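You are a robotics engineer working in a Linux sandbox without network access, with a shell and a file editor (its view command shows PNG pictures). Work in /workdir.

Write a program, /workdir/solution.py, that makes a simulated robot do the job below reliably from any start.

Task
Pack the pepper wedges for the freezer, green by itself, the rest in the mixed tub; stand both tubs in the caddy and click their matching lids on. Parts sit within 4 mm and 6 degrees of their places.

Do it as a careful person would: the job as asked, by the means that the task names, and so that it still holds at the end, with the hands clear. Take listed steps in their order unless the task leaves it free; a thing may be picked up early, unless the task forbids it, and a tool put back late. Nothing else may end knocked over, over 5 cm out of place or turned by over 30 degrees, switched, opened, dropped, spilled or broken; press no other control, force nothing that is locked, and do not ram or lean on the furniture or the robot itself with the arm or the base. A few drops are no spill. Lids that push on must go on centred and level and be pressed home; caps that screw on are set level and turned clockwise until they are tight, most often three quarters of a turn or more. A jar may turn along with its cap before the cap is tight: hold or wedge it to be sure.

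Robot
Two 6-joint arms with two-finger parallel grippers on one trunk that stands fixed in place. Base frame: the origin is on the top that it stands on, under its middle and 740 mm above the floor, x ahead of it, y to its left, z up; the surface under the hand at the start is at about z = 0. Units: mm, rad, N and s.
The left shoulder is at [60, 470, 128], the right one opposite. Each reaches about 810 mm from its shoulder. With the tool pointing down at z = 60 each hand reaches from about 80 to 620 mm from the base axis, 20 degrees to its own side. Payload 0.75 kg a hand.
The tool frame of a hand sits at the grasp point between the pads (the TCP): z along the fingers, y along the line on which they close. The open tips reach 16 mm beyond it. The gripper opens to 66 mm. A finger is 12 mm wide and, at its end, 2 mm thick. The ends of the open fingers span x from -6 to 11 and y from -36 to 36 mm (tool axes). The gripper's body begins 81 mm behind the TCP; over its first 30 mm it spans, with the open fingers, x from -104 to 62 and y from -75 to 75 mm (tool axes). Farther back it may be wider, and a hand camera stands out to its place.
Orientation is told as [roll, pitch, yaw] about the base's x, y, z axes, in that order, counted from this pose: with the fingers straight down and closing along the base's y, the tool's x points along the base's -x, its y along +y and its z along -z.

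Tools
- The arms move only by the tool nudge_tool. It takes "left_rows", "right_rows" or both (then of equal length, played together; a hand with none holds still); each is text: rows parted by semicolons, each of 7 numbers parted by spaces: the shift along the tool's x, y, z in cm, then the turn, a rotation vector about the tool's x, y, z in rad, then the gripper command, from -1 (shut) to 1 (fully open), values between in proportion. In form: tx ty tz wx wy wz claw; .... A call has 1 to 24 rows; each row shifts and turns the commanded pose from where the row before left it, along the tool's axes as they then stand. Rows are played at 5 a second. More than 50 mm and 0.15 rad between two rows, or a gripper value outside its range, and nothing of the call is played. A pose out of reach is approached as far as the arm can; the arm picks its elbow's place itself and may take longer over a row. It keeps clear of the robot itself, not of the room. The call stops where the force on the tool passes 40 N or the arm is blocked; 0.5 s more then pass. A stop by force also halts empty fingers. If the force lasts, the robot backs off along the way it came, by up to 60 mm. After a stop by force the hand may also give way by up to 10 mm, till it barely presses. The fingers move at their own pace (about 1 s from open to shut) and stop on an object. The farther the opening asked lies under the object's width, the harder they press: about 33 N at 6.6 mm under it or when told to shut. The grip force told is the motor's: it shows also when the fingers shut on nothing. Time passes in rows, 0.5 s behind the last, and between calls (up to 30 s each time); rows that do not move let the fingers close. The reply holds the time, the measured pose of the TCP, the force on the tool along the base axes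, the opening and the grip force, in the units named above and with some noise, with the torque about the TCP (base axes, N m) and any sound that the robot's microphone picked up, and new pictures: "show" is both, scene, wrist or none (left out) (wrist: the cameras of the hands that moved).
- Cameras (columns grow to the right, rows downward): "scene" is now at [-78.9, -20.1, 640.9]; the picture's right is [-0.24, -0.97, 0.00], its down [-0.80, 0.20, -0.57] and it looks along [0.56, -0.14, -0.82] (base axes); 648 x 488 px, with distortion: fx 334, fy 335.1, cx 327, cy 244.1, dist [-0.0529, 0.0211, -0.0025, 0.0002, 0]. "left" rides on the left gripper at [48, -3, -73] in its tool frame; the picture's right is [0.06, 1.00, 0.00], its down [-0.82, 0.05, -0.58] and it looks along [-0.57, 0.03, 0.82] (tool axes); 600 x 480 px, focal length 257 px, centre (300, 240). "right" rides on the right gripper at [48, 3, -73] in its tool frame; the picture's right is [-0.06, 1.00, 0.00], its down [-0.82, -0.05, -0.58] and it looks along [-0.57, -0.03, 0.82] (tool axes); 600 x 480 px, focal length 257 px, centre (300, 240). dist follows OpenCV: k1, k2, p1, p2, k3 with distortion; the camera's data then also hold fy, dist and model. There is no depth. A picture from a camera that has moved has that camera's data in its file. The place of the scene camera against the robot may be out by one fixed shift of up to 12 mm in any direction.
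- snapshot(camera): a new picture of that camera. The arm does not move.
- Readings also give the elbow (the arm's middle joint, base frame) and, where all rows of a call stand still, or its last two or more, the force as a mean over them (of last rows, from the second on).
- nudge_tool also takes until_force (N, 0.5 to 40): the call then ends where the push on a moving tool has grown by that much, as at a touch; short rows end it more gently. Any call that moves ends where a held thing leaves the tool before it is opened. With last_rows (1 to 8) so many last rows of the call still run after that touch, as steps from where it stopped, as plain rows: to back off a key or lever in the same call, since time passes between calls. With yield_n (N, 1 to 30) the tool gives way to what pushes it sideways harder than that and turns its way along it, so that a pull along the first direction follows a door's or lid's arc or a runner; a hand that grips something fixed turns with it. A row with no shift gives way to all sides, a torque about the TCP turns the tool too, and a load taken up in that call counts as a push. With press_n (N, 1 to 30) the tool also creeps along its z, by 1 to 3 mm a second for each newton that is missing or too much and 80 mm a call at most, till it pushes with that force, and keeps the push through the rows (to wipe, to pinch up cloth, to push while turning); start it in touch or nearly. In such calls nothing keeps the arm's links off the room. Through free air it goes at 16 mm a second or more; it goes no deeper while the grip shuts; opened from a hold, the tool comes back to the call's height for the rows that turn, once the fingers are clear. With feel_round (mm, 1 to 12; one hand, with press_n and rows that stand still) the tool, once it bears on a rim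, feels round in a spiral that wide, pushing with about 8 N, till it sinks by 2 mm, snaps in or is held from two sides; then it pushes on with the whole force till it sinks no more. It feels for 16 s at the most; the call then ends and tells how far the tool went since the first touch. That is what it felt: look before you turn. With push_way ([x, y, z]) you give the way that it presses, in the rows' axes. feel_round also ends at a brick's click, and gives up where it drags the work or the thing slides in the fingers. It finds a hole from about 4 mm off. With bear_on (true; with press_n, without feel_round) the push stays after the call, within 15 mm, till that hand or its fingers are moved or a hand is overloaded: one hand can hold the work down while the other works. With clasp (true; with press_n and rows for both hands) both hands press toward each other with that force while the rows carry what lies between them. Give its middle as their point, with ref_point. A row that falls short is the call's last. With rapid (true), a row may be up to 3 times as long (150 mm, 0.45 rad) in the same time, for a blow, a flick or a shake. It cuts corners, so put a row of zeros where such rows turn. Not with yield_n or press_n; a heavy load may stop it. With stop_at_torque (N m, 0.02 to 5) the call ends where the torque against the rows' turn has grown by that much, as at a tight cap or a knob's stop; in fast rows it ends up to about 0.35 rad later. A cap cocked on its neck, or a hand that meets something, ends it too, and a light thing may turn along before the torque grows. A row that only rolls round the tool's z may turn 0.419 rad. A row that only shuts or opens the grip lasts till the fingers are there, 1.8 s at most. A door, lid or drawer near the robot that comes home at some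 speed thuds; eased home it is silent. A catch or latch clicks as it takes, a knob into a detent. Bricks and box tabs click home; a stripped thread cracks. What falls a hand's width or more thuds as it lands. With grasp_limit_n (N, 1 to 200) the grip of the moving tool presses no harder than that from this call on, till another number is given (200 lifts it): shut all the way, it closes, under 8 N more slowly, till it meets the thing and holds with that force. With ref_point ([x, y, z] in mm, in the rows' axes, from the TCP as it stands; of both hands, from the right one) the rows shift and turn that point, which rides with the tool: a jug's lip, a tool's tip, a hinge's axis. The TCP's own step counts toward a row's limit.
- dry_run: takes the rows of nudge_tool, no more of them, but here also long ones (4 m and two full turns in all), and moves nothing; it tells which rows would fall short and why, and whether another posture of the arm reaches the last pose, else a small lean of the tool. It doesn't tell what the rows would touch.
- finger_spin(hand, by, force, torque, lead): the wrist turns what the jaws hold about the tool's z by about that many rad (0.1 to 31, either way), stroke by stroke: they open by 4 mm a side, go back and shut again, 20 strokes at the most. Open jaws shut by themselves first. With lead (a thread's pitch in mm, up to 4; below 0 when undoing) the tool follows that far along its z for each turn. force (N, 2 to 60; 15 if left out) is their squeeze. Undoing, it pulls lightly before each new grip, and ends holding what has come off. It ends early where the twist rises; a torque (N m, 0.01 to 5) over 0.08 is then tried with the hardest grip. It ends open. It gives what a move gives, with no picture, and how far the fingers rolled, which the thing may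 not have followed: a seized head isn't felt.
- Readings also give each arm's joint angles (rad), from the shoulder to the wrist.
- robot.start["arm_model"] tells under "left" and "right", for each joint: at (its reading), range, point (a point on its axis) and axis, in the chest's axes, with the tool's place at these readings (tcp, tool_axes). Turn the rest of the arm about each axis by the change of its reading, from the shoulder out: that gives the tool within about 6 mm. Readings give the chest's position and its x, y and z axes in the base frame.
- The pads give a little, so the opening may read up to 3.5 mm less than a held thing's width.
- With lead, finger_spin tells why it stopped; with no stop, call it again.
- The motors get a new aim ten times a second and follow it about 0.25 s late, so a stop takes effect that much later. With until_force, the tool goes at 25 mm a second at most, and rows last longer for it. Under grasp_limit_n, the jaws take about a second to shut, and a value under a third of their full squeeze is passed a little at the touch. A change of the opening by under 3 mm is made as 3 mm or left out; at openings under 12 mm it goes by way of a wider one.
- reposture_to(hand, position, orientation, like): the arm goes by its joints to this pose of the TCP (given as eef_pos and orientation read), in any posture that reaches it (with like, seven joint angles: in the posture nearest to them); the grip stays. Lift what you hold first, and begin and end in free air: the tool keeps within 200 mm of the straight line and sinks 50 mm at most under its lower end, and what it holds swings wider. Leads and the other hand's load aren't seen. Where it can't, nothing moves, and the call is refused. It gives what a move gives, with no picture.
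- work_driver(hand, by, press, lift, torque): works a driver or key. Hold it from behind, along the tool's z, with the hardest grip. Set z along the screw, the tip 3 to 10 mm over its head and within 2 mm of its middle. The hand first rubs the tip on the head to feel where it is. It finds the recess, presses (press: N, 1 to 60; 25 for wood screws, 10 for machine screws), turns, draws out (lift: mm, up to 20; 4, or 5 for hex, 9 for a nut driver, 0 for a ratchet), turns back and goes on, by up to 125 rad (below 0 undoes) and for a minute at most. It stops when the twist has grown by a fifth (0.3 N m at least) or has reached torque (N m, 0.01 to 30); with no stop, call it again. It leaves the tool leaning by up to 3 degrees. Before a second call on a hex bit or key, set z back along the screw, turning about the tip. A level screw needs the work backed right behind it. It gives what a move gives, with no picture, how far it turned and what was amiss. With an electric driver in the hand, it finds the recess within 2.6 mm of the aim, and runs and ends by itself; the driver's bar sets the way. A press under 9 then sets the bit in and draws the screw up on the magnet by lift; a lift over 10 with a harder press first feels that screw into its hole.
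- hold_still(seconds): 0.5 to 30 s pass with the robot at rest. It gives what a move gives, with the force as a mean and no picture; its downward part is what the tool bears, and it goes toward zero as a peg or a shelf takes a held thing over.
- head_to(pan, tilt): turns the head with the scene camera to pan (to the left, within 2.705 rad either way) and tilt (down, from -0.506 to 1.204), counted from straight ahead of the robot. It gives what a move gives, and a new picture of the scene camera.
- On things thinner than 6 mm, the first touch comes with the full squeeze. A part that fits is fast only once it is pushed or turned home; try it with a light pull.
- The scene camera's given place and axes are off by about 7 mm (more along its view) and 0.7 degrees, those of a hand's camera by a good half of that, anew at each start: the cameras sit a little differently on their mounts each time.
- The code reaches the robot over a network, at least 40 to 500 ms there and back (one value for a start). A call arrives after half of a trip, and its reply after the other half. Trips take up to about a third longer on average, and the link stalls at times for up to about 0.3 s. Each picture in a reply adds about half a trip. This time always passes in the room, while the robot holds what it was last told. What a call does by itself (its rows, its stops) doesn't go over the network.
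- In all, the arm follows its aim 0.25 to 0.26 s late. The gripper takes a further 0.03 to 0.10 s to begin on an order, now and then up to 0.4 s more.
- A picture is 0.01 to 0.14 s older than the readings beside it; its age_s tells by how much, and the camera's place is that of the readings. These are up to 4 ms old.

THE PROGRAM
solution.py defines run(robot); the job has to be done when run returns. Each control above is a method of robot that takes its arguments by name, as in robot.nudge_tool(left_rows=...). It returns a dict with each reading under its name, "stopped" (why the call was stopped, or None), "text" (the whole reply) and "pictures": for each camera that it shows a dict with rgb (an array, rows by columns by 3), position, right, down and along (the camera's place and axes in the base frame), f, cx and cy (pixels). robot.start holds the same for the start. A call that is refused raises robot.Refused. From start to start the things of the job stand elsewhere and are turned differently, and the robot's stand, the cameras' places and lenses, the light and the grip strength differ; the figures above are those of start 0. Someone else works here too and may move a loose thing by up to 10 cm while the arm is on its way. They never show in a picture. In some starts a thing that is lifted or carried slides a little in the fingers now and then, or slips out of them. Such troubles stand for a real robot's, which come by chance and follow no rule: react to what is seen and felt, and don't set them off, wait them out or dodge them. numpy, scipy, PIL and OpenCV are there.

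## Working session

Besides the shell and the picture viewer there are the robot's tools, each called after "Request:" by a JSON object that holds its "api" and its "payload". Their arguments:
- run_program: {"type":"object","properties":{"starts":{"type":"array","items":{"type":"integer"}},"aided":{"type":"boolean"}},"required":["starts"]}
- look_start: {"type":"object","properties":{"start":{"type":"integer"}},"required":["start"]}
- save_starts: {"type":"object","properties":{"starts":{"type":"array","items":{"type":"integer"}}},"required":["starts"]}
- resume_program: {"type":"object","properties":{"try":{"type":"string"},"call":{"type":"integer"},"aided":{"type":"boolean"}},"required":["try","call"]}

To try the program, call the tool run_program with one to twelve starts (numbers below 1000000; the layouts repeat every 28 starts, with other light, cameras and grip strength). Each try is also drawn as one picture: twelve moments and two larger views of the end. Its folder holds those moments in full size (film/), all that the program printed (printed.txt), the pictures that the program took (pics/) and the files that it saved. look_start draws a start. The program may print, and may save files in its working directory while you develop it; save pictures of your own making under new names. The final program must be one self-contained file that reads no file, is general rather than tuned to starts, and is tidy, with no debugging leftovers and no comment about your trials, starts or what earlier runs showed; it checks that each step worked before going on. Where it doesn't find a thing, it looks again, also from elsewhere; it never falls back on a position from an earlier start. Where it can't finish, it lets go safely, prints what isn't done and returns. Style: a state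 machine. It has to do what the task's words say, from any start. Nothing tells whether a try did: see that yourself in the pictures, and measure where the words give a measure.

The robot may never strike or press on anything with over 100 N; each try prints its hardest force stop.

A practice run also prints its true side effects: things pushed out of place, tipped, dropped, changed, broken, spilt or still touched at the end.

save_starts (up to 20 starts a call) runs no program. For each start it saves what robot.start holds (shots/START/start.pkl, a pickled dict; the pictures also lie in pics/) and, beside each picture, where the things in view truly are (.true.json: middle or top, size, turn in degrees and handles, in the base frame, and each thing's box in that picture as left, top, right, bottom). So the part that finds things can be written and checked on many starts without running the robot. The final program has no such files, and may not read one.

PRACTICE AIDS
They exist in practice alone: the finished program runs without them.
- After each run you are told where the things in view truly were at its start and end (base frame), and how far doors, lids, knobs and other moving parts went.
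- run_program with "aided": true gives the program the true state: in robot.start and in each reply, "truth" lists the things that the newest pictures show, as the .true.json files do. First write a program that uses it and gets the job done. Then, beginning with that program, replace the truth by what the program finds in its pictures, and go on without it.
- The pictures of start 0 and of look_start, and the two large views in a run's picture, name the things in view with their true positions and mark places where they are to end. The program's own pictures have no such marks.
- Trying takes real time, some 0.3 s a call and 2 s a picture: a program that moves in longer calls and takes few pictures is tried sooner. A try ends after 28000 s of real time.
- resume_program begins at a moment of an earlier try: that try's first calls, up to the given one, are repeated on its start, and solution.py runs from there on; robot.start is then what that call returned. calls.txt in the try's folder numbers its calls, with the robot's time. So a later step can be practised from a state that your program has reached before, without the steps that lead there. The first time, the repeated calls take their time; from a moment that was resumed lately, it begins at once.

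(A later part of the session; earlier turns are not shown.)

```bash
cd /workdir; cat src/20_arm.py
```

```text
# ----------------------------------------------------------------------------- arms

DOWN = np.diag([-1.0, 1.0, -1.0])
TIP = 16.0          # from the TCP to the fingertips
PAD = 3.0           # the pads' middle along the tool's x
FULL_OPENING = 66.0
WRIST = 200.0       # from the TCP back to the wrist
SPAN = 585.0        # from the shoulder to the wrist, with the elbow still a little bent
NEAREST = 140.0     # from the base joint's axis to the wrist
MOST_LEAN = 0.85
INWARD_LIMIT = 1.31     # how far the base joint turns toward the trunk
# By how much friction makes each joint trail and its load makes it sag: rad, and rad for each mm of reach.
DEAD_BAND, DEAD_BAND_RISE = vec(3.5, 8.0, 8.5, 3.5, 5.0, 4.5) / 1e3, vec(0, 28, 0, 0, 0, 0) / 1e6
SAG_RISE = vec(0, -45, 0, 0, 0, 0) / 1e6


class Setback(Exception):
    """A step did not work."""


def hand_axes(yaw, lean=(0, 0, 0)):
    """Fingers down and leaned by a rotation vector; then turned till the hand's camera looks along yaw."""
    return about_z(yaw) @ turn(lean) @ DOWN


def yaw_and_lean(axes):
    lean = swing(-UP, axes[:, 2])
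    yaw = bearing((lean.T @ axes @ DOWN)[:, 0])
    return yaw, about_z(-yaw) @ turn_of(lean)


def finger_edges(opening, side):
    """A finger's two tip corners, and the ways from them along its outer and inner edge."""
    y = side * (opening / 2 + 0.2)
    return vec(8.2, y, TIP), vec(-2.1, y, TIP), vec(0.19, side * 0.47, -1), vec(-0.345, side * 0.09, -1)


def finger_marks(opening):
    rows, end, flank = [], np.linspace(0.2, 0.8, 6)[:, None], np.linspace(3, 22, 10)[:, None]
    for side in (-1, 1):
        a, b, outer, inner = finger_edges(opening, side)
        rows += [marks(a + (b - a) * end, b - a, [0, -side, 0], LIGHT, 0.6),
                 marks(a + outer * flank, outer, [1, 0, 0.5], LIGHT, 0.6),
                 marks(b + inner * flank, inner, [0, -side, 0], LIGHT, 0.6)]
    return np.vstack(rows)


class Link:
    """The robot and its latest readings."""

    def __init__(self, robot):
        self.robot, self.now, self.clicked = robot, robot.start, False

    def call(self, name, **arguments):
        reply = getattr(self.robot, name)(**arguments)
        if "left_eef_pos" in reply:
            self.now = reply
        self.clicked |= any(word in str(reply.get("heard")) for word in ("snap", "click"))
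        return reply


class Arm:
    """One arm with its gripper and camera. Its poses are corrected for the tilt and the height by
    which the readings are seen to be out, and its moves lead each joint by that joint's dead band."""

    def __init__(self, link, side):
        self.link, self.side = link, side
        start, self.used = link.now, [0, 1, 3, 4, 5, 6]
        model, chest = start["arm_model"][side], vec(start["chest position"])
        self.zero = vec(model["at"])[self.used]
        self.points = np.array(model["point"])[self.used] + chest
        self.axes = unit(np.array(model["axis"])[self.used])
        self.rest = Pose(model["tcp"] + chest, turn(turn_of(np.array(model["tool_axes"]).T)))
        self.shoulder = self.points[1]
        self.slack, self.claw, self.sightings = np.zeros(6), 1.0, []
        self.given_mount = self.read_pose.inv() * View(start["pictures"][side]).camera
        self.mount, self.mount_merit = self.given_mount, 0.0
        self.calibrate(start["pictures"][side])

    def reading(self, name):
        return self.link.now[f"{self.side}_{name}"]

    @property
    def read_pose(self):
        return Pose(self.reading("eef_pos"), Rotation.from_euler("xyz", self.reading("orientation")).as_matrix() @ DOWN)

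    @property
    def pose(self):
        return self.corrected(self.read_pose)

    @property
    def opening(self):
        return self.reading("gripper_width")

    def corrected(self, pose, way=1):
        """The true pose for one that is read; with way -1 the other way round."""
        if not self.sightings:
            return pose
        table = np.array(self.sightings)
        weights = table[:, 2] / (apart(table, pose.p) ** 2 + 80 ** 2) ** 2
        *tilt, rise = way * weights @ table[:, 3:] / weights.sum()
        return Pose(pose.p + rise * UP, turn(about_z(self.outward(pose.p)) @ tilt) @ pose.R)

    def forward(self, joints):
        """The tool's pose at these joint angles, and its Jacobian."""
        chain, axes, points = Pose([0, 0, 0]), [], []
        for axis, point, angle in zip(self.axes, self.points, joints - self.zero):
            axes.append(chain.R @ axis)
            points.append(chain.of(point))
            spin = turn(axis * angle)
            chain = chain * Pose(point - spin @ point, spin)
        pose = chain * self.rest
        return pose, np.vstack([np.cross(axes, pose.p - np.array(points)).T, np.array(axes).T])

    def inverse(self, goal, joints):
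        for _ in range(30):
            pose, jacobian = self.forward(joints)
            miss = vec(goal.p - pose.p, turn_of(goal.R @ pose.R.T))
            if np.abs(miss).max() < 1e-4:
                break
            step = np.linalg.lstsq(jacobian, miss, rcond=None)[0]
            joints = joints + step / max(1, np.abs(step).max() / 0.2)
        return joints

    def joints(self):
        return self.inverse(self.read_pose, vec(self.reading("joint angles"))[self.used])

    def outward(self, p):
        return bearing(p - self.shoulder)

    def twist(self, pose):
        """About how far the last joint is from the middle of its range."""
        return wrap(yaw_and_lean(pose.R)[0] - self.outward(pose.p - WRIST * pose.R[:, 2]))

    def overtwisted(self, pose):
        """Close to the arm's own base the hand has less room to turn."""
        return abs(self.twist(pose)) > (1.7 if apart(pose.of([0, 0, -WRIST]), self.shoulder) < 240 else 2.8)

    def excess(self, pose, margin=0.0):
        """The level shift by which the wrist lies outside the room that it can get to, less a margin."""
        wrist = self.corrected(pose, -1).of([0, 0, -WRIST]) - self.shoulder
        inward = -np.sign(self.shoulder[1])
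        fence = heading(inward * (INWARD_LIMIT + np.pi / 2))
        allowed = (wrist - max(wrist @ fence + margin / 3, 0) * fence) * [1, 1, 0]
        farthest = np.sqrt(max((SPAN - margin) ** 2 - wrist[2] ** 2, 0))
        return wrist * [1, 1, 0] - unit(allowed) * np.clip(norm(allowed), NEAREST, farthest)

    def within_reach(self, pose, margin=20.0):
        """The pose, leaned about its TCP as far as the arm needs to get there."""
        for _ in range(12):
            excess = self.excess(pose, margin)
            if norm(excess) < 0.05 or pose.lean > 0.9:
                break
            pose = Pose(pose.p, swing(pose.R[:, 2], WRIST * pose.R[:, 2] + excess) @ pose.R)
        return pose

    def strain(self, pose):
        """A cost for how awkward a pose is for the arm."""
        return 0.12 * self.twist(pose) ** 2 + 50 * self.overtwisted(pose) + (norm(self.excess(pose, 20)) / 9) ** 2

    def detour(self, pose):
        """A cost for turning the hand from where it is to a pose."""
        return min(abs(self.twist(pose) - self.twist(self.pose)) + norm(yaw_and_lean(pose.R)[1] - yaw_and_lean(self.pose.R)[1]), 0.3) / 0.5

    def between(self, begin, end, shares):
        """Poses at these shares of a straight line, the last joint keeping within its range."""
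        (yaw, lean), (last_yaw, last_lean) = yaw_and_lean(begin.R), yaw_and_lean(end.R)
        untwist = self.twist(end) - self.twist(begin)
        sweep = wrap(last_yaw - yaw - untwist) + untwist
        return [Pose(begin.p + (end.p - begin.p) * s, hand_axes(yaw + sweep * s, lean + (last_lean - lean) * s)) for s in shares]

    def line(self, begin, end, pace):
        """One pose for each row from begin to end, setting off and arriving gently."""
        angle = 2 * norm(turn_of(begin.R.T @ self.between(begin, end, [0.5])[0].R))
        count = int(np.ceil(max(norm(end.p - begin.p) / pace, angle / 0.12, 1)))
        shares = np.r_[0.3, np.arange(1, count), count - 0.3, count] / count if count > 1 else [1.0]
        return [self.within_reach(pose, -2) for pose in self.between(begin, end, shares)]

    def play(self, rows, **options):
        for first in range(0, len(rows), 24):
            text = "; ".join(" ".join(f"{v:.4f}" for v in vec(row, self.claw)) for row in rows[first:first + 24])
            reply = self.link.call("nudge_tool", **{f"{self.side}_rows": text}, **options)
            if reply["stopped"]:
                break
        return reply

    def lag(self, pose, slack):
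        """By how much the joints trail their command at a pose. slack, from -1 to 1, is each one's place in its dead band."""
        reach = apart(pose.of([0, 0, -WRIST / 2]), self.shoulder)
        return slack * (DEAD_BAND + DEAD_BAND_RISE * reach) + SAG_RISE * reach

    def follow(self, goals, pace=40.0):
        """One pass along straight lines through the goals, at pace mm a row."""
        if goals[-1].lean > MOST_LEAN or self.within_reach(goals[-1], -2).lean > MOST_LEAN:
            raise Setback(f"a place is out of the {self.side} hand's reach")
        joints, slack, rows, path = self.joints(), self.slack, [], [self.pose]
        for goal in goals:
            if goal is goals[-1] or norm(goal.p - path[-1].p) > 4 or norm(goal.R - path[-1].R) > 0.1:
                path += self.line(path[-1], goal, pace)
        told = self.forward(joints + self.lag(path[0], slack))[0]
        for pose in path[1:]:
            ahead = self.inverse(self.corrected(pose, -1), joints)
            slack = slack + np.minimum(np.abs(ahead - joints) / 0.003, 1) * (np.sign(ahead - joints) - slack)
            aim = self.forward(ahead + self.lag(pose, slack))[0]
            if norm(aim.p - pose.p) > 70:
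                raise Setback(f"the {self.side} arm has no way to a place")
            joints, step, told = ahead, told.inv() * aim, aim
            spin = turn_of(step.R)
            parts = int(np.ceil(max(norm(step.p) / 49, norm(spin) / 0.148, 1e-6)))
            rows += [vec(turn(-spin * k / parts) @ step.p / 10, spin) / parts for k in range(parts)]
        reply = self.play(rows + [np.zeros(6)] * (2 if len(rows) < 3 else 1))
        if reply["stopped"]:
            self.slack = np.zeros(6)
            raise Setback(f"the {self.side} hand {reply['stopped']}")
        band = self.lag(path[-1], 1) - self.lag(path[-1], 0)
        self.slack = np.clip(slack + 0.7 * (joints - self.joints()) / band, -1.4, 1.4)

    def miss(self, goal):
        """How far the tool is from a goal, a degree counting as 1.5 mm and the way along the fingers as a third."""
        return max(norm(goal.inv().of(self.pose.p) * [1, 1, 1 / 3]), 86 * norm(turn_of(self.pose.R @ goal.R.T)))

    def settle(self, goal, within, pace=20.0):
        """Moves till the tool is this close to a goal. It does not turn back for having come a little too far."""
        for _ in range(5):
            beyond = np.clip(goal.inv().of(self.pose.p)[2], 0, 3 * within - 1)
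            if self.miss(goal) > within:
                self.follow([goal * Pose([0, 0, beyond])], pace)
        if self.miss(goal) > within + 6:
            raise Setback(f"the {self.side} hand does not get to its place")

    def lower(self, goal):
        """Comes down on a goal in steps, so that no joint has to turn back, centring as it goes."""
        for height in (14, 9, 5, 2, 0, 0, 0):
            if height < 2 or self.pose.p[2] > goal.p[2] + height + 2:
                self.follow([goal.shifted(height * UP)], 8)
            if self.pose.p[2] < goal.p[2] + 3 and apart(self.pose.p, goal.p) < 0.8:
                break

    def land(self, goal, leeway=0.0):
        """Goes the last stretch along the fingers, stopping short first so as not to overshoot.
        It may meet something by so much leeway before the goal."""
        for short in (4, 0):
            off = goal.inv().of(self.pose.p)
            if off[2] < -short - 1.5 or norm(off[:2]) > 2:
                self.follow([goal * Pose([0, 0, max(off[2], -short)])], 8 + short)
            if goal.inv().of(self.pose.p)[2] < -max(short + 6.5, leeway):
                raise Setback(f"the {self.side} hand has come down on something")

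    def touch(self, force=1, seconds=1):
        """Bears just lightly on what is under the hand, taking its push off or creeping down to it."""
        self.press(force, seconds)
        self.slack = np.zeros(6)

    def rise(self, by, pace=20.0):
        self.follow([self.pose.shifted(by * UP)], pace)

    def spread(self, opening):
        """Sets the opening that the fingers take during the next move."""
        self.claw = 2 * min(opening, FULL_OPENING) / FULL_OPENING - 1

    def grip(self, opening, limit=None):
        self.spread(opening)
        self.play([np.zeros(6)] * 2, **({"grasp_limit_n": limit} if limit else {}))
        return self.opening

    def press(self, force, seconds):
        """Creeps straight down till it pushes with this force."""
        self.play([np.zeros(6)] * int(5 * seconds), press_n=force, push_way=[float(v) for v in -self.pose.R[2]])

    def calibrate(self, picture):
        """Finds from the fingers in a picture how the camera truly sits on the hand."""
        if self.mount_merit > 0.9:
            return
        view, rows = View(picture, self.given_mount), finger_marks(self.opening)
        for x, y in ((0, 0), (-5, -4), (-5, 4), (5, -4), (5, 4), (0, 7), (0, -7)):
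            fit = fit_outline(view, lambda eye: rows, Pose([x, y, 0]), [4, 4, 4, 0.005, 0.005, 0.005], (12, 8, 5, 3, 2))
            if fit.merit > max(self.mount_merit, 0.6):
                self.mount, self.mount_merit = fit.pose.inv() * self.given_mount, fit.merit

    def look(self):
        """A picture of the hand's camera with the fingers masked."""
        picture = self.link.call("snapshot", camera=self.side)["pictures"][self.side]
        if self.opening > 30:
            self.calibrate(picture)
        view = View(picture)
        view.read = view.camera * self.given_mount.inv()
        self.place(view)
        known = any(apart(sighting, view.read.p) < 130 for sighting in self.sightings)
        view.slack = (20, 20, 4, 0.02, 0.02, 0.1) if known else (20, 20, 8, 0.04, 0.04, 0.1)
        for side in (-1, 1):
            a, b, outer, inner = finger_edges(self.opening, side)
            view.hide(view.tool.of([a, b, a + 60 * outer, b + 60 * inner, b + 90 * inner, a + 60 * outer - [80, 0, 0]]), 4)
        return view

    def place(self, view):
        view.tool = self.corrected(view.read)
        view.camera = view.tool * self.mount

    def level(self, view, fit):
        """Learns from a thing that stands on the top how the readings are out here.
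        Corrects the view by that, and gives the thing's pose in it."""
        from_tool = view.tool.inv() * fit.pose
        seen = view.read * from_tool
        upright = swing(seen.R[:, 2], UP)
        rise = -(view.read.p + upright @ (seen.p - view.read.p))[2]
        if abs(rise) < 14 and norm(turn_of(upright)) < 0.16:
            trust = 1 / (fit.errors[3:5] @ fit.errors[3:5] + 0.005 ** 2)
            self.sightings.append(vec(view.read.p[:2], trust, about_z(-self.outward(view.read.p)) @ turn_of(upright), rise))
            self.place(view)
        return view.tool * from_tool
```

```bash
cd /workdir; cat src/30_things.py
```

```text
# ----------------------------------------------------------------------------- searching pictures

GREEN, MIXED = COLOURS = "green", "mixed"
TABLE = np.array([[10.0, -660.0], [700.0, 440.0]])      # the part of the top that is searched


def vividness(channels):
    """How far a colour is from those of wood and of white things."""
    return np.hypot(np.maximum(channels[..., WARM] - 0.85, 0), channels[..., TINT])


def gaudiness(channels):
    """Like vividness, but keener where the red is bright, as glare washes yellow and orange out."""
    glare = np.clip((channels @ [1, 0.47, 0.2] - 4.9) / 0.46, 0, 1)
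    return np.maximum(vividness(channels), glare * (2 * np.abs(channels[..., TINT]) + channels[..., WARM] - WOOD_WARMTH))


def greenness(channels):
    return -channels[..., TINT] - 0.7 * channels[..., WARM]


def widened(mask):
    return cv2.dilate(mask.astype(np.uint8), np.ones((3, 3))) > 0


class Plan:
    """A picture laid out on a level plane, to be searched with patterns."""

    def __init__(self, view, z, bounds=TABLE, step=3.0):
        self.step = step
        x, y = np.meshgrid(*[np.arange(low, high, step) for low, high in np.transpose(bounds)], indexing="ij")
        self.points = np.dstack([x, y, np.full_like(x, z)])
        pixels = view.project(self.points)
        self.channels = view.sample(view.channels, pixels)
        ahead = (self.points - view.camera.p) @ view.camera.R[:, 2] > 20
        self.known = view.shows(pixels) & ahead & (view.sample(view.rgb, pixels).max(-1) > 24)

    def best_places(self, feature, pattern, radius, yaws=(0,), count=3):
        """The poses at which a pattern, given as weights over x and y, answers most to a feature."""
        offsets = np.arange(-(radius // self.step), radius // self.step + 1) * self.step
        x, y = np.meshgrid(offsets, offsets, indexing="ij")
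        feature = np.where(self.known, feature, 0).astype(np.float32)
        answers = []
        for yaw in yaws:
            weights = pattern(x * np.cos(yaw) + y * np.sin(yaw), y * np.cos(yaw) - x * np.sin(yaw)).astype(np.float32)
            answers.append(cv2.filter2D(feature, -1, weights / np.abs(weights).sum(), borderType=cv2.BORDER_CONSTANT))
        score, which, places = np.max(answers, 0), np.argmax(answers, 0), []
        for _ in range(count):
            cell = np.unravel_index(score.argmax(), score.shape)
            if score[cell] > 0:
                places.append(standing(self.points[cell], 0, yaws[which[cell]]))
            score[apart(self.points, self.points[cell]) < 0.6 * radius] = 0
        return places

    @property
    def whiteness(self):
        warmth = self.channels[..., WARM]
        return np.where((warmth > -0.15) & (vividness(self.channels) < 0.5), np.clip((0.45 - warmth) / 0.2, -1, 1), -0.5)


def best_fit(view, shape, guesses, least, slack):
    """The best of the fits that begin at the guesses, if it is good enough."""
    reaches = (5, 4, 3, 2, 2) if view.tool is None else (14, 10, 8, 6, 4, 3, 2, 2)
    fits = [(fit_outline(view, shape, guess, slack, reaches), guess) for guess in guesses]
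    fits = [fit for fit, guess in fits if fit.merit > least and norm(fit.pose.R[:, 2] - guess.R[:, 2]) < 0.15 + 2 * slack[4]]
    return max(fits, key=lambda fit: fit.merit, default=None)


# ----------------------------------------------------------------------------- board, caddy, tubs, lids, leaflets

WELL_OFFSET, WELL_FLOOR, RING_INSIDE, RING_OUTSIDE, RING_HEIGHT = 57.0, 4.0, 47.3, 50.7, 22.0
TUB_FOOT, TUB_RIM, TUB_HEIGHT, BAND_HEIGHT = 42.5, 49.0, 54.0, 42.5
LID_RADIUS, LID_SKIRT, LID_HEIGHT, HANDLE_LENGTH, HANDLE_WIDTH = 53.0, 10.0, 26.0, 44.0, 13.0
LID_SEAT = 48.0         # from a tub's bottom to that of its lid, clicked on
LEAFLET_WIDTH, LEAFLET_HEIGHT, LEAFLET_SLOPE = 420.0, 265.0, 0.51
FARTHEST_SHIFT = 220.0  # how far from its last place a thing is looked for
ANY_TILT = 20, 20, 20, 0.3, 0.3, 0.1


class Thing:
    """A thing that is found by its outline. Each kind has shape(eye) for its marks, guesses(view, z) for
    where it might be, and the least merit of a true fit. Its drums (x, radius, top, hollow) enclose what
    stands up from it, and middle is the height at which its outline pins it down best."""
    name, least, drums, middle = "", 0.5, (), 0.0

    def __init__(self):
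        self.pose, self.z = None, 0.0       # where it was last seen, and the height at which it stands
        self.base, self.riders = None, []   # what it has been put in or on, and what has been put on it
        self.askew = False                  # whether it may lie at any height and tilt, as after a fall

    def exposed(self, view):
        return view

    def refit(self, view, least, slack):
        """Its fit within a finger's width of where it was last seen."""
        guesses = [self.pose.shifted(shift) for shift in np.vstack([0 * UP, 6 * circle(6)[0], 13 * circle(12)[0]])]
        return best_fit(self.exposed(view), self.shape, guesses, least, slack)

    def find(self, view):
        """Its fit wherever it may have got to."""
        view, heights = self.exposed(view), (0, RING_HEIGHT, TUB_HEIGHT) if self.askew else [self.z]
        guesses = [guess.shifted(z * UP) for z in heights for guess in self.guesses(view, z)]
        if self.pose:
            guesses = [self.pose] + [guess for guess in guesses if apart(guess.p, self.pose.p) < FARTHEST_SHIFT]
        return best_fit(view, self.shape, guesses, self.least, ANY_TILT if self.askew else view.slack)

    def note(self, view, fit):
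        """Takes its place from a fit, trusting its known height more than the fit's."""
        place = view.onto(view.project(fit.pose.of(self.middle * UP)), self.z + self.middle)
        self.move_to(fit.pose if self.askew else standing(place, self.z, fit.pose.yaw))

    def move_to(self, pose):
        """Its riders go along. Each kind looks the same after half a turn, so the nearer way round is taken."""
        if self.pose:
            pose = pose.spun(np.pi * (pose.R[:, 0] @ self.pose.R[:, 0] < 0))
            for rider in self.riders:
                rider.move_to(standing((pose * self.pose.inv()).of(rider.pose.p), rider.pose.p[2], rider.pose.yaw))
        self.pose = pose

    def put(self, pose, base=None):
        """Notes that it now stands at a pose, on its base if it has got there."""
        if self.base:
            self.base.riders.remove(self)
        if base:
            base.riders.append(self)
        self.pose, self.z, self.base, self.askew = pose, pose.p[2], base, False

    def lose(self, pose):
        """Notes that it is only known to be somewhere near a pose."""
        self.put(standing(pose.p))
        self.askew = True

    @property
    def hull(self):
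        """Points round it, in its own axes."""
        return np.vstack([circle(16)[0] * radius + [x, 0, z] for x, radius, top, _ in self.drums for z in (0, top)])


class Slab(Thing):
    """A white plate with rounded corners."""
    size, corner, height = (0.0, 0.0), 0.0, 0.0

    def __init__(self):
        super().__init__()
        points, normals = [], []
        bends = np.array([heading(angle) for angle in np.linspace(0, np.pi / 2, int(self.corner / 3))[1:-1]])
        for quarter in range(4):
            (a, b), spin = np.roll(self.size, quarter) / 2 - self.corner, about_z(quarter * np.pi / 2).T
            side = [[a + self.corner, y, 0] for y in np.linspace(-b, b, int(b / 2.2))]
            points += [side @ spin, (vec(a, b, 0) + self.corner * bends) @ spin]
            normals += [np.tile(spin[0], (len(side), 1)), bends @ spin]
        self.points, self.normals = np.vstack(points), np.vstack(normals)

    def shape(self, eye):
        averted = ((eye - self.points) * self.normals).sum(1) < 0
        return marks(self.points + self.height * averted[:, None] * UP, np.cross(UP, self.normals), self.normals, WARM, 0.2)

    def guesses(self, view, z):
        def pattern(x, y):
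            out = np.maximum(np.abs(x) - self.size[0] / 2, np.abs(y) - self.size[1] / 2)
            return np.where(out < 0, np.where(out > -15, 1, 0.15), -1.0 * (out < 15))

        plan = Plan(view, z + 6, step=5)
        return plan.best_places(plan.whiteness, pattern, 160, np.arange(0, np.pi, 0.1), 4)

    def exposed(self, view):
        """The view less what lies on the slab."""
        view = copy.copy(view)
        view.clear = np.where(widened(vividness(view.channels) > 0.45), 0, view.clear)
        for rider in self.riders:
            view.hide(rider.pose.of(rider.hull))
        return view

    def holds(self, points, margin=0.0):
        return (np.abs(self.pose.inv().of(points)[..., :2]) < np.divide(self.size, 2) + margin).all(-1)


class Board(Slab):
    name, size, corner, height = "board", (240.0, 160.0), 12.0, 10.0


class Caddy(Slab):
    name, size, corner, height, least = "caddy", (226.0, 112.0), 29.0, WELL_FLOOR, 0.3
    drums = [(x, RING_OUTSIDE + 1, RING_HEIGHT, RING_INSIDE) for x in (-WELL_OFFSET, WELL_OFFSET)]

    def shape(self, eye):
        plate, (radial, tangent) = super().shape(eye), circle(48)
        past_rings = eye + (plate[:, :3] - eye) * (1 - RING_HEIGHT / eye[2])
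        rows = [plate[apart(np.abs(past_rings), [WELL_OFFSET, 0]) > RING_OUTSIDE + 3]]
        for side in (-1, 1):
            top = vec(side * WELL_OFFSET, 0, RING_HEIGHT)
            far = (unit(eye - top - RING_INSIDE * radial) * radial).sum(1) < -0.3
            rows += [marks(top + RING_OUTSIDE * radial, tangent, radial, LIGHT, -0.12),
                     marks(top + RING_INSIDE * radial, tangent, radial, LIGHT, 0.12),
                     marks(top + RING_INSIDE * radial + (WELL_FLOOR - RING_HEIGHT) * UP, tangent, radial, LIGHT, -0.1)[far]]
        return np.vstack(rows)

    @property
    def wells(self):
        return self.pose.of([[x, 0, WELL_FLOOR] for x in (-WELL_OFFSET, WELL_OFFSET)])

    def well(self, colour):
        """The floor of the well for a tub: the one that is still free, or else the left one for the green tub."""
        if self.riders:
            return max(self.wells, key=lambda well: apart(well, self.riders[0].pose.p))
        return (max if colour == GREEN else min)(self.wells, key=lambda well: well[1] + 0.2 * well[0])


def tub_radius(z):
    return TUB_FOOT + (TUB_RIM - TUB_FOOT) * z / TUB_HEIGHT


class Tub(Thing):
    """A clear tub. Off the bare wood it shows only by its coloured band."""
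    least, drums, middle = 0.33, [(0, TUB_RIM + 1, TUB_HEIGHT, 0)], BAND_HEIGHT

    def __init__(self, colour):
        super().__init__()
        self.name, self.colour, self.tint = f"{colour} tub", colour, -1 if colour == GREEN else 1

    def shape(self, eye):
        radial, tangent = circle(72)
        rise = radial * (TUB_RIM - TUB_FOOT) / TUB_HEIGHT + UP
        middle = radial * tub_radius(BAND_HEIGHT) + BAND_HEIGHT * UP
        facing = (unit(eye - middle) * unit(np.cross(tangent, rise))).sum(1)
        if norm(eye - BAND_HEIGHT * UP) < 110:      # from so near, the band has two edges
            return np.vstack([marks(middle + side * rise, tangent, side * rise, TINT, -0.08 * self.tint)[np.abs(facing) > 0.1]
                              for side in (-3.5, 3.5)])
        band = marks(middle, tangent, 3.5 * rise, TINT, 0.08 * self.tint, True)
        return band if self.z or self.askew else np.vstack([
            band[np.abs(facing) > 0.06],
            marks(radial * TUB_RIM + TUB_HEIGHT * UP, tangent, radial, WARM, 0.06)[facing < -0.1],
            marks(radial * TUB_FOOT, tangent, radial, WARM, 0.06)[facing > 0.1],
            marks(radial * 40 + 2 * UP, tangent, radial, WARM, 0.06)[facing < -0.15]])

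    def guesses(self, view, z):
        def pattern(x, y):
            off = (np.hypot(x, y) - tub_radius(BAND_HEIGHT)) / 4
            return (1 - off ** 2) * np.exp(-off ** 2 / 2)

        plan = Plan(view, z + BAND_HEIGHT)
        plan.known &= ~widened(vividness(plan.channels) > 0.7)
        tint = plan.channels[..., TINT] - np.median(plan.channels[..., TINT][plan.known])
        return plan.best_places(np.clip(tint * self.tint, -0.15, 0.15), pattern, 63, count=4)

    def contents(self, view):
        """The places, on a 3 mm grid, where its floor is covered with pepper."""
        plan = Plan(view, self.pose.p[2] + 10, self.pose.p[:2] + [[-40], [40]])
        return plan.points[plan.known & (vividness(plan.channels) > 0.6) & (apart(plan.points, self.pose.p) < TUB_FOOT - 2)]


class Lid(Thing):
    drums, middle = [(0, LID_RADIUS + 1, LID_SKIRT, 0), (0, HANDLE_LENGTH / 2, LID_HEIGHT, 0)], LID_SKIRT / 2

    def __init__(self, colour):
        super().__init__()
        self.name, self.colour = f"{colour} tub's lid", colour
        self.moved = False      # whether it has been put down in a better place
        self.clicked = False    # whether it has been heard to click on

    def shape(self, eye):
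        radial, tangent = circle(72)
        averted = ((eye - radial * LID_RADIUS) * radial).sum(1) < 0
        channel, contrast = (TINT, 0.3) if self.colour == GREEN else (WARM, -0.3)
        return marks(radial * LID_RADIUS + LID_SKIRT * averted[:, None] * UP, tangent, radial, channel, contrast)

    def coloured(self, channels):
        return (gaudiness(channels) > 0.4) & ((greenness(channels) > 0.1) == (self.colour == GREEN))

    def guesses(self, view, z):
        def pattern(x, y):
            return np.where(np.hypot(x, y) < LID_RADIUS, 1, -1.0 * (np.hypot(x, y) < LID_RADIUS + 15))

        plan = Plan(view, z + LID_SKIRT * 0.7)
        return plan.best_places(self.coloured(plan.channels), pattern, 70, count=2)

    def fills_place(self, view):
        """Whether its colour shows all over where its top should be."""
        pixels = view.project(self.pose.of(38 * circle(24)[0] + LID_SKIRT * UP))
        return (self.coloured(view.sample(view.channels, pixels)) | ~view.shows(pixels)).mean() > 0.7

    def align(self, view):
        """Turns its pose till x runs along the handle, going by the shading along the handle's edges."""
        along = np.linspace(-0.42, 0.42, 12)[:, None] * [HANDLE_LENGTH, 0, 0]
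        poses, scores = [self.pose.spun(yaw) for yaw in np.radians(np.arange(0, 180, 3))], []
        for pose in poses:
            near = np.sign(pose.inv().of(view.camera.p)[1])
            rows = np.vstack([marks(along + [0, side * HANDLE_WIDTH / 2, z], [1, 0, 0], [0, side, 0], LIGHT, 0.1)
                              for side, z in ((-1, LID_HEIGHT), (1, LID_HEIGHT), (near, LID_SKIRT))])
            match = np.tanh(responses(view, pose, rows, 3)[3] / 2).reshape(3, len(along), -1)
            scores.append(np.abs(match.mean(1)).max(1).sum())
        self.pose = poses[np.argmax(np.convolve(np.tile(scores, 3), [1, 2, 3, 2, 1], "same")[len(poses):-len(poses)])]


LEAFLET_RISE = vec(LEAFLET_SLOPE, 0, 1)
LEAFLET_FACE = np.array([LEAFLET_RISE * z * LEAFLET_HEIGHT + [0, y * LEAFLET_WIDTH, 0]
                         for z in np.linspace(0.04, 1, 10) for y in np.linspace(-0.5, 0.5, 15)])


def leaflet_shape(eye):
    """A leaflet's origin is the middle of its foot, and it leans back along its x."""
    across = np.linspace(-0.48, 0.48, 40)[:, None] * [0, LEAFLET_WIDTH, 0]
    rows = [marks(across, [0, 1, 0], [-1, 0, 0], WARM, 0.15),
            marks(across[::2] + LEAFLET_HEIGHT * LEAFLET_RISE, [0, 1, 0], LEAFLET_RISE, LIGHT, -0.15)]
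    for side in (-1, 1):
        edge = np.linspace(100, 255, 14)[:, None] * LEAFLET_RISE + [0, side * LEAFLET_WIDTH / 2, 0]
        rows.append(marks(edge, LEAFLET_RISE, [0, side, 0], LIGHT, -0.15))
    return np.vstack(rows)


def find_leaflets(view):
    def pattern(x, y):
        beside = np.abs(y) - LEAFLET_WIDTH / 2
        return np.where((x > 0) & (beside < 0), 1.0 * (x < 25), -1.0 * ((np.abs(x) < 25) & (beside < 25)))

    plan, found = Plan(view, 0, [[330, -700], [720, 900]], 5), []
    for guess in plan.best_places(plan.whiteness, pattern, 240, np.arange(-0.6, 0.61, 0.05), 5):
        fit = best_fit(view, leaflet_shape, [guess * Pose([0, y, 0]) for y in range(-60, 61, 20)], 0.45, view.slack)
        if fit and all(apart(fit.pose.p, other.p) > 300 for other in found):
            found.append(fit.pose)
    return found
```

```bash
cd /workdir; cat src/40_wedges.py src/50_table.py src/60_grasps.py
```

```text
# ----------------------------------------------------------------------------- wedges

def wedge_skin():
    """Points on a wedge's skin. Its x runs from foot to foot, its y along it, and its z to its crown."""
    arc, sections = np.linspace(-1.45, 1.45, 11), [-12.3, 0, 8, 12.3]
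    return np.vstack([np.c_[np.interp(y, sections, [15.4, 16.5, 15.6, 11.6]) * np.sin(arc), np.full_like(arc, y),
                            np.interp(y, sections, [13.0, 14.3, 14.5, 14.0]) * np.cos(arc) - 7.5]
                      for y in (-12.3, -6, 0, 4, 8, 12.3)])


def wedge_postures():
    """Ways to lie, each with a cost for how unusual it is: on its feet, on end, on its back, or leaning."""
    ways = [(0, 0, 0.0), (90, 0, 0.05), (-90, 0, 0.05), (180, 0, 0.3)]
    ways += [(tip, 0, 0.2) for tip in (-75, -60, -45, -30, -15, 15, 30, 45, 60, 75)]
    ways += [(0, roll, 0.15) for roll in (-20, -10, 10, 20)]
    ways += [(tip, roll, 0.3) for tip in (-50, -20, 20, 50) for roll in (-20, 20)]
    yaws = [about_z(yaw) for yaw in np.radians(np.arange(0, 360, 5))]
    axes = [yaw @ Rotation.from_euler("xy", [tip, roll], degrees=True).as_matrix() for tip, roll, _ in ways for yaw in yaws]
    return np.array(axes), np.repeat([cost for _, _, cost in ways], len(yaws))


WEDGE_SKIN = wedge_skin()
POSTURE_AXES, POSTURE_COSTS = wedge_postures()


class Wedge:
    """A patch of pepper in a picture: its pixels, its colour and about where it lies."""

    def __init__(self, view, pixels, z):
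        self.pixels, self.p = pixels, view.onto(pixels.mean(0), z)
        channels = view.channels[pixels[:, 1], pixels[:, 0]]
        self.colour = GREEN if np.percentile(greenness(channels), 80) > -0.08 else MIXED
        self.gaudiness = np.percentile(gaudiness(channels), 80)
        self.sight = Pose(view.camera.p, swing(UP, self.p - view.camera.p))
        self.distance = norm(self.p - view.camera.p)
        rays = view.rays(cv2.convexHull(pixels)[:, 0]) @ self.sight.R
        self.outline = (self.distance * rays[:, :2] / rays[:, 2:]).astype(np.float32)
        self.across = 2 * cv2.minEnclosingCircle(self.outline)[1]
        self.area = cv2.contourArea(self.outline)
        self.whole = view.shows(pixels[:, None] + [[-2, -2], [-2, 2], [2, -2], [2, 2]]).mean() > 0.995
        self.pose, self.misfit, self.evidence = None, np.inf, []

    @property
    def likely(self):
        """Whether it is large and gaudy enough. Small, dull warm spots are found on other food too."""
        return self.area > 100 and self.gaudiness > 0.55 and (self.colour == GREEN or self.area * self.gaudiness > 220)

    def fit(self, floor, evidence=()):
        """Finds the pose, resting at the floor's height, whose outline is most like the patch's.
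        The evidence holds each posture's misfit in earlier pictures."""
        directions = circle(32)[0][:, :2]
        seen = (self.outline @ directions.T).max(0) + self.distance / 150 * (0.35 if self.colour == GREEN else -0.45)
        corners = WEDGE_SKIN @ POSTURE_AXES.transpose(0, 2, 1) @ self.sight.R
        drawn = ((corners[..., :2] / (1 + corners[..., 2:] / self.distance)) @ directions.T).max(1)
        shifts = (seen - drawn) @ directions / (len(directions) / 2)
        rest = seen - drawn - shifts @ directions.T
        growth = np.clip((rest * drawn).sum(1) / (drawn * drawn).sum(1), -0.15, 0.15)
        misfit = np.sqrt(np.mean((rest - growth[:, None] * drawn) ** 2, 1))
        self.evidence = [*evidence, misfit + 20 * growth ** 2]
        best = np.argmin(np.mean(self.evidence, 0) + POSTURE_COSTS)
        axes, ray = POSTURE_AXES[best], self.sight.R @ vec(shifts[best], self.distance)
        height = floor - (WEDGE_SKIN @ axes[2]).min() + 1
        self.p = self.sight.p + ray * (height - self.sight.p[2]) / ray[2]
        self.pose, self.misfit = Pose(self.p, axes), misfit[best]


def find_wedges(view, z=12.0):
    """The patches of a wedge's size and colour. Patches of several wedges that touch are split."""
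    vivid = (gaudiness(view.channels) > 0.33 + 5 / (view.rgb.max(-1) + 1)) & (view.clear > 0)
    vivid = cv2.morphologyEx(cv2.medianBlur(vivid.astype(np.uint8), 3), cv2.MORPH_CLOSE, np.ones((3, 3)))
    _, labels, boxes, _ = cv2.connectedComponentsWithStats(vivid)
    found = []
    for label in np.flatnonzero(boxes[1:, cv2.CC_STAT_AREA] >= 12) + 1:
        pixels = np.argwhere(labels == label)[:, ::-1].astype(np.int32)
        parts = [Wedge(view, pixels, z)]
        if parts[0].across > 92:
            continue
        channels = view.channels[pixels[:, 1], pixels[:, 0]]
        green, strong = greenness(channels) > -0.08, vividness(channels) > 0.9
        if parts[0].across > 53 and parts[0].area > 700 or min((green & strong).mean(), (~green & strong).mean()) > 0.12:
            features = np.c_[pixels, green * np.ptp(pixels, axis=0).max() / 2].astype(np.float32)
            groups = 2 if parts[0].area < 2000 else 3
            which = cv2.kmeans(features, groups, None, (cv2.TERM_CRITERIA_MAX_ITER, 20, 0), 3, cv2.KMEANS_PP_CENTERS)[1][:, 0]
            parts = [Wedge(view, pixels[which == k], z) for k in range(groups)]
        found += [part for part in parts if part.likely and (TABLE[0] < part.p[:2]).all() and (part.p[:2] < TABLE[1]).all()]
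    return found


# ----------------------------------------------------------------------------- the table

TRUNK_RADIUS = 65.0
ARM_FOOT = (105.0, 30.0), (72.0, 200.0)     # radius and height of its plate and of its column
LOWEST_TRAVEL = 75


def hand_points(opening):
    """Points on the outside of a hand, in its own axes."""
    fingers = [[x + spread * k, side * (opening / 2 + 2 + 0.47 * k), TIP - k]
               for x, spread in ((8, 0.19), (-2, -0.345)) for side in (-1, 1) for k in (0, 16, 32, 50, 70)]
    body = [[x, y, z] for x in np.linspace(-104, 62, 5) for y in np.linspace(-75, 75, 5) for z in (-81, -130)]
    return np.array(fingers + body + [[70, 0, -58]], float)


def cheapest(options):
    """The option with the least cost, which each holds in its first place."""
    return min(options, key=lambda option: option[0])


def drum_gap(points, centre, radius, top, hollow=0.0):
    distance = apart(points, centre)
    side, above = np.maximum(distance - radius, hollow - distance), points[..., 2] - top
    return np.hypot(np.maximum(side, 0), np.maximum(above, 0)) + np.minimum(np.maximum(side, above), 0)


def leaflet_gap(points):
    x, y, z = np.moveaxis(points, -1, 0)
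    return np.max([(LEAFLET_SLOPE * z - x) / norm(LEAFLET_RISE), np.abs(y) - LEAFLET_WIDTH / 2, z - LEAFLET_HEIGHT, x - 200], 0)


class Table:
    """Where the things on the top were last seen."""

    def __init__(self, shoulders):
        self.posts = [(vec(0, 0), TRUNK_RADIUS, 700.0)] + [(p, radius, top) for p in shoulders for radius, top in ARM_FOOT]
        self.board, self.caddy = Board(), Caddy()
        self.tubs, self.lids = ({colour: kind(colour) for colour in COLOURS} for kind in (Tub, Lid))
        self.vessels = [*self.tubs.values(), *self.lids.values()]
        self.things = [self.board, self.caddy] + self.vessels
        self.leaflets, self.wedges = [], []

    def hide_leaflets(self, view):
        for leaflet in self.leaflets:
            face = leaflet.of(LEAFLET_FACE)
            ahead = face[unit(face - view.camera.p) @ view.camera.R[:, 2] > 0.42]
            if len(ahead) > 2:
                view.hide(ahead, 1)

    def loose_wedges(self, view):
        """The wedges in a picture that lie outside the tubs."""
        vessels = [thing for thing in self.vessels if thing.pose]
        if view.tool is None:
            for thing in vessels:
                view.hide(thing.pose.of(thing.hull), 5 if isinstance(thing, Lid) else 1)
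        return [wedge for wedge in find_wedges(view) if all(apart(wedge.p, thing.pose.p) > 45 for thing in vessels)
                and all(leaflet_gap(leaflet.inv().of(wedge.p)) > -10 for leaflet in self.leaflets)]

    def lies_on_top(self, view, wedge):
        """Whether a patch has wood, the board or the caddy round it, as a printed picture has not."""
        ring = wedge.p * [1, 1, 0] + 36 * circle(24)[0]
        channels = view.sample(view.channels, view.project(ring))
        return ((channels[:, WARM] > 0.37) & (vividness(channels) < 0.3) | (self.floor(ring) > 0)).mean() > 0.3

    def floor(self, points, margin=0.0):
        """The height of the board, the caddy's plate or the top under the points."""
        height = np.zeros(np.shape(points)[:-1])
        for slab in (self.caddy, self.board):
            if slab.pose:
                height = np.where(slab.holds(points, margin), slab.height, height)
        return height

    def room(self, points, skip=()):
        """How far each point is from the nearest thing that stands up from the top."""
        drums = self.posts + [(wedge.p, 16, wedge.p[2] + 10) for wedge in self.wedges if wedge not in skip]
        drums += [(thing.pose.of([x, 0, 0]), radius, thing.pose.p[2] + top, hollow)
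                  for thing in self.things if thing.pose and thing not in skip for x, radius, top, hollow in thing.drums]
        return np.min([drum_gap(points, *drum) for drum in drums] + [leaflet_gap(L.inv().of(points)) - 8 for L in self.leaflets], 0)

    def crowding(self, points, wanted, skip=()):
        """A cost for having less room round the points than is wanted."""
        return (2.5 * max(1 - self.room(points, skip).min() / wanted, 0)) ** 2

    def free_spots(self, radius, skip=()):
        """Places with a flat floor and nothing standing within the radius."""
        grid = np.array([[x, y, 0.0] for x in range(120, 480, 10) for y in range(-480, 220, 10)])
        grid[:, 2] = self.floor(grid)
        flat = self.floor(grid, 20 + 0.4 * radius) == self.floor(grid, -20 - 0.4 * radius)
        return grid[flat & (grid[:, 2] != WELL_FLOOR) & (self.room(grid * [1, 1, 0], skip) > radius)]

    def hazards(self, wedge):
        """What a wedge had better not be carried over: centre, radius and cost."""
        return ([(tub.pose.p, TUB_RIM + 25, 400) for tub in self.tubs.values() if tub.colour != wedge.colour]
                + [(lid.pose.p, LID_RADIUS + 15, 100) for lid in self.lids.values()]
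                + [(well, RING_OUTSIDE, 25) for well in self.caddy.wells])

    def route(self, arm, goal, points, skip=(), hazards=()):
        """Poses that lead up, over and down to the goal, by a short way that leaves room round
        the points of the hand and its load and passes over few hazards."""
        begin, plans = arm.pose, []
        inward = -np.sign(arm.shoulder[1])
        stops = [arm.shoulder + r * heading(inward * angle) for r in (250, 340, 430) for angle in (0, 0.3, 0.6, 0.85, 1.1)]
        for height in range(LOWEST_TRAVEL, 200, 15):
            first, last = (pose.shifted(max(height - pose.p[2], 0) * UP) for pose in (begin, goal))
            if apart(begin.p, goal.p) < 30 and height == LOWEST_TRAVEL:
                plans.append([begin, goal])
            plans.append([first, last])
            plans += [[first] + [Pose(vec(stop[:2], height), about_z(arm.outward(stop) - arm.outward(pose.p)) @ pose.R)
                                 for pose in (begin, goal)] + [last] for stop in stops]

        def length(plan):
            corners = np.array([pose.p for pose in [begin] + plan + [goal]])
            return norm(np.diff(corners, axis=0) * [1, 1, 2], axis=1).sum() + 20 * len(plan)

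        wanted = min(18, *(self.room(pose.shifted(150 * UP - pose.p * UP).of(points), skip).min() - 3 for pose in (begin, goal)))

        def risk(plan):
            path = plan[:1] + [pose for a, b in zip(plan, plan[1:]) for pose in arm.line(a, b, 25)]
            room = self.room(np.array([pose.of(points) for pose in path]), skip).min(1)
            room -= 30 * np.array([arm.overtwisted(pose) for pose in path])
            passed = sum(cost for centre, radius, cost in hazards for pose in path if apart(pose.p, centre) < radius)
            return 150 * max(wanted - room.min(), 0) + passed

        best, least = None, np.inf
        for plan in sorted(plans, key=length):
            if length(plan) < least:
                least, best = cheapest([(least, best), (length(plan) + risk(plan), plan)])
        return best + [goal] if best[-1].p[2] > goal.p[2] else best


# ----------------------------------------------------------------------------- choosing poses

# The wedge's axis to close along, the pads' place on its z, the tips' height over the floor, and a cost.
WEDGE_GRIPS = (1, 3.0, 4.5, 0.0), (0, -3.5, 2.5, 1.4), (2, 1.0, 3.5, 2.5)
PITCHES = 0.0, -0.14, 0.14, -0.28, 0.28, -0.42, 0.42
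ROLLS = 0.0, -0.12, 0.12, -0.24, 0.24
TURNS = np.radians(np.arange(0, 360, 15))


def easiest(arm, options):
    """The pose of the cheapest option, the turn from where the hand is counted in."""
    return cheapest([(cost + arm.detour(pose), pose) for cost, pose in options])[1]


def viewpoint(arm, table, place, height, points, skip=(), aside=0.0):
    """A pose above a place, from which the hand's camera shows it, with the hand turned aside by about so much."""
    options = []
    for twist in np.arange(-2.7, 2.71, 0.3):
        for back in (0, 25, 50):
            p = vec(place[:2], height) + back * unit(vec(300, arm.shoulder[1] / 2, 0) - place * [1, 1, 0])
            pose = arm.within_reach(Pose(p, hand_axes(arm.outward(place) + twist)))
            cost = arm.strain(pose) + table.crowding(pose.of(points), 30, skip) + back / 15
            options.append((cost + max(aside - abs(twist), 0), pose))
    return cheapest(options)[1]


def lean_needed(arm, place):
    return arm.within_reach(Pose(vec(place[:2], 45), hand_axes(arm.outward(place)))).lean


def tip_points(*widths):
    return np.array([[x, side * width / 2, TIP] for x in (-2, 8) for side in (-1, 1) for width in widths])


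def over_floor(table, pose, points, height):
    """The pose, moved along the fingers till the lowest of its points is so high over its floor."""
    points = pose.of(points)
    return pose * Pose([0, 0, (table.floor(points, 4) + height - points[:, 2]).max() / pose.R[2, 2]])


def wedge_grasp(arm, table, wedge, failed):
    """The best pose to take a wedge from, and the opening for it. It shuns ways of closing that have
    failed, and closing across the arch of a wedge that lies on its feet, whose flanks slope.
    With each look at the wedge it holds more to the way that the hand already stands."""
    skin, options, steadiness = wedge.pose.of(WEDGE_SKIN), [], 1 + (len(wedge.evidence) - 1) ** 2
    for axis, offset, height, cost in WEDGE_GRIPS:
        way = wedge.pose.R[:, axis]
        if abs(way[2]) > 0.65:
            continue
        across, sloping = unit(way * [1, 1, 0]), (axis == 0) * max(wedge.pose.R[2, 2], 0) ** 2
        middle, extent = wedge.pose.of([0, 0, offset]), skin @ across
        middle += across * ((extent.min() + extent.max()) / 2 - middle @ across)
        width = np.ptp(extent)
        cost += 6 * way[2] ** 2 + 4 * sloping + 2 * sum(abs(across @ earlier) > 0.9 for earlier in failed)
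        for flip, roll, pitch in itertools.product((-1, 1), ROLLS, PITCHES):
            pose = arm.within_reach(Pose(vec(middle[:2], 45), hand_axes(bearing(across) + flip * np.pi / 2, [roll, pitch, 0])))
            pose = pose.shifted(vec(middle[:2], wedge.p[2]) - pose.of([PAD, 0, TIP - 6]))
            posed = cost + 8 * pose.lean ** 2 + 12 * pose.R[2, 1] ** 2 + arm.strain(pose) + steadiness * arm.detour(pose)
            for spare in (18, 12, 6):
                tips = tip_points(*np.linspace(width, width + spare + 4, 5))
                grasp = over_floor(table, pose, tips, height)
                bite = skin[:, 2].min() + 14 - grasp.of(tip_points(width))[:, 2].reshape(2, 2).mean(0).max()
                total = posed + ((18 - spare) / 8) ** 2 + (max(10 + sloping - bite, 0) / (3 - 2 * sloping)) ** 2
                if not options or total < cheapest(options)[0]:
                    total += table.crowding(grasp.of(hand_points(width + spare)), 9, [wedge]) + 2 * table.crowding(grasp.of(tips), 5, [wedge])
                    options.append((total, grasp, width + spare))
    return cheapest(options)[1:]


def release_in_tub(arm, table, tub, covered, opening):
    """A pose with the fingers in a tub, clear of its wall and beside the wedges already in it, or else above them."""
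    options, points, yaw = [], hand_points(opening), yaw_and_lean(arm.pose.R)[0]
    for aside in (0, -0.5, 0.5, -1.0, 1.0):
        axes = arm.within_reach(Pose(tub.pose.p + 45 * UP, hand_axes(yaw + aside))).R
        for x in range(-24, 25, 4):
            for y in range(-12, 13, 6):
                tips = tub.pose.p + axes @ [x, y, 0] * [1, 1, 0]
                beneath = (apart(covered, tips) < 19).sum()
                pose = Pose(tips + (29 + min(beneath / 2, 13)) * UP - axes @ [PAD, 0, TIP], axes)
                inside = tub.pose.inv().of(pose.of(points))
                inside = inside[inside[:, 2] < TUB_HEIGHT + 6]
                room = (tub_radius(inside[:, 2]) - apart(inside, vec(0, 0))).min()
                options.append((max(9 - room, 0) + beneath / 15 - min(abs(x), 20) / 10 + abs(aside) / 3, pose))
    options.sort(key=lambda option: option[0])
    return cheapest([(cost + arm.strain(pose) + table.crowding(pose.of(points), 16, [tub]), pose) for cost, pose in options[:60]])[1]


def tub_hold(flip, pitch):
    """The hand's pose in a tub's axes, with the wall between the pads."""
    taper = np.arctan2(TUB_RIM - TUB_FOOT, TUB_HEIGHT)
    axes = turn([0, taper, 0]) @ hand_axes(flip * np.pi / 2, [0, pitch, 0])
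    return Pose(vec(tub_radius(45) - 1, 0, 45) - axes @ [PAD, 0, 6], axes)


def lid_hold(pitch):
    """The hand's pose in a lid's axes, with the handle between the pads."""
    axes = hand_axes(0, [0, pitch, 0])
    return Pose(vec(0, 0, LID_SKIRT + 8.5 + 5 * abs(pitch)) - axes @ [PAD, 0, TIP - 6], axes)


def turned_options(arm, table, thing, pose, hold, turns=TURNS):
    """(cost, pose) for the hand that holds a round thing at a pose, turned each way."""
    hands = [pose.spun(angle) * hold for angle in turns]
    return [(arm.strain(hand) + table.crowding(hand.of(hand_points(30)), 16, [thing]), hand) for hand in hands]


def lid_grasps(arm, table, lid, pitch):
    """(cost, pose) for the hand that takes a lid, from either end of its handle."""
    return turned_options(arm, table, lid, lid.pose, lid_hold(pitch), (0, np.pi))


def lid_seats(arm, table, tub, pitch):
    """(cost, pose) for the hand that presses a lid on, the handle rather along the caddy than across it."""
    seat = standing(tub.pose.p, tub.pose.p[2] + LID_SEAT, table.caddy.pose.yaw)
    options = turned_options(arm, table, tub, seat, lid_hold(pitch), TURNS[::6])
    return [(cost + 6 * (quarter % 2), hand) for quarter, (cost, hand) in enumerate(options)]
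```

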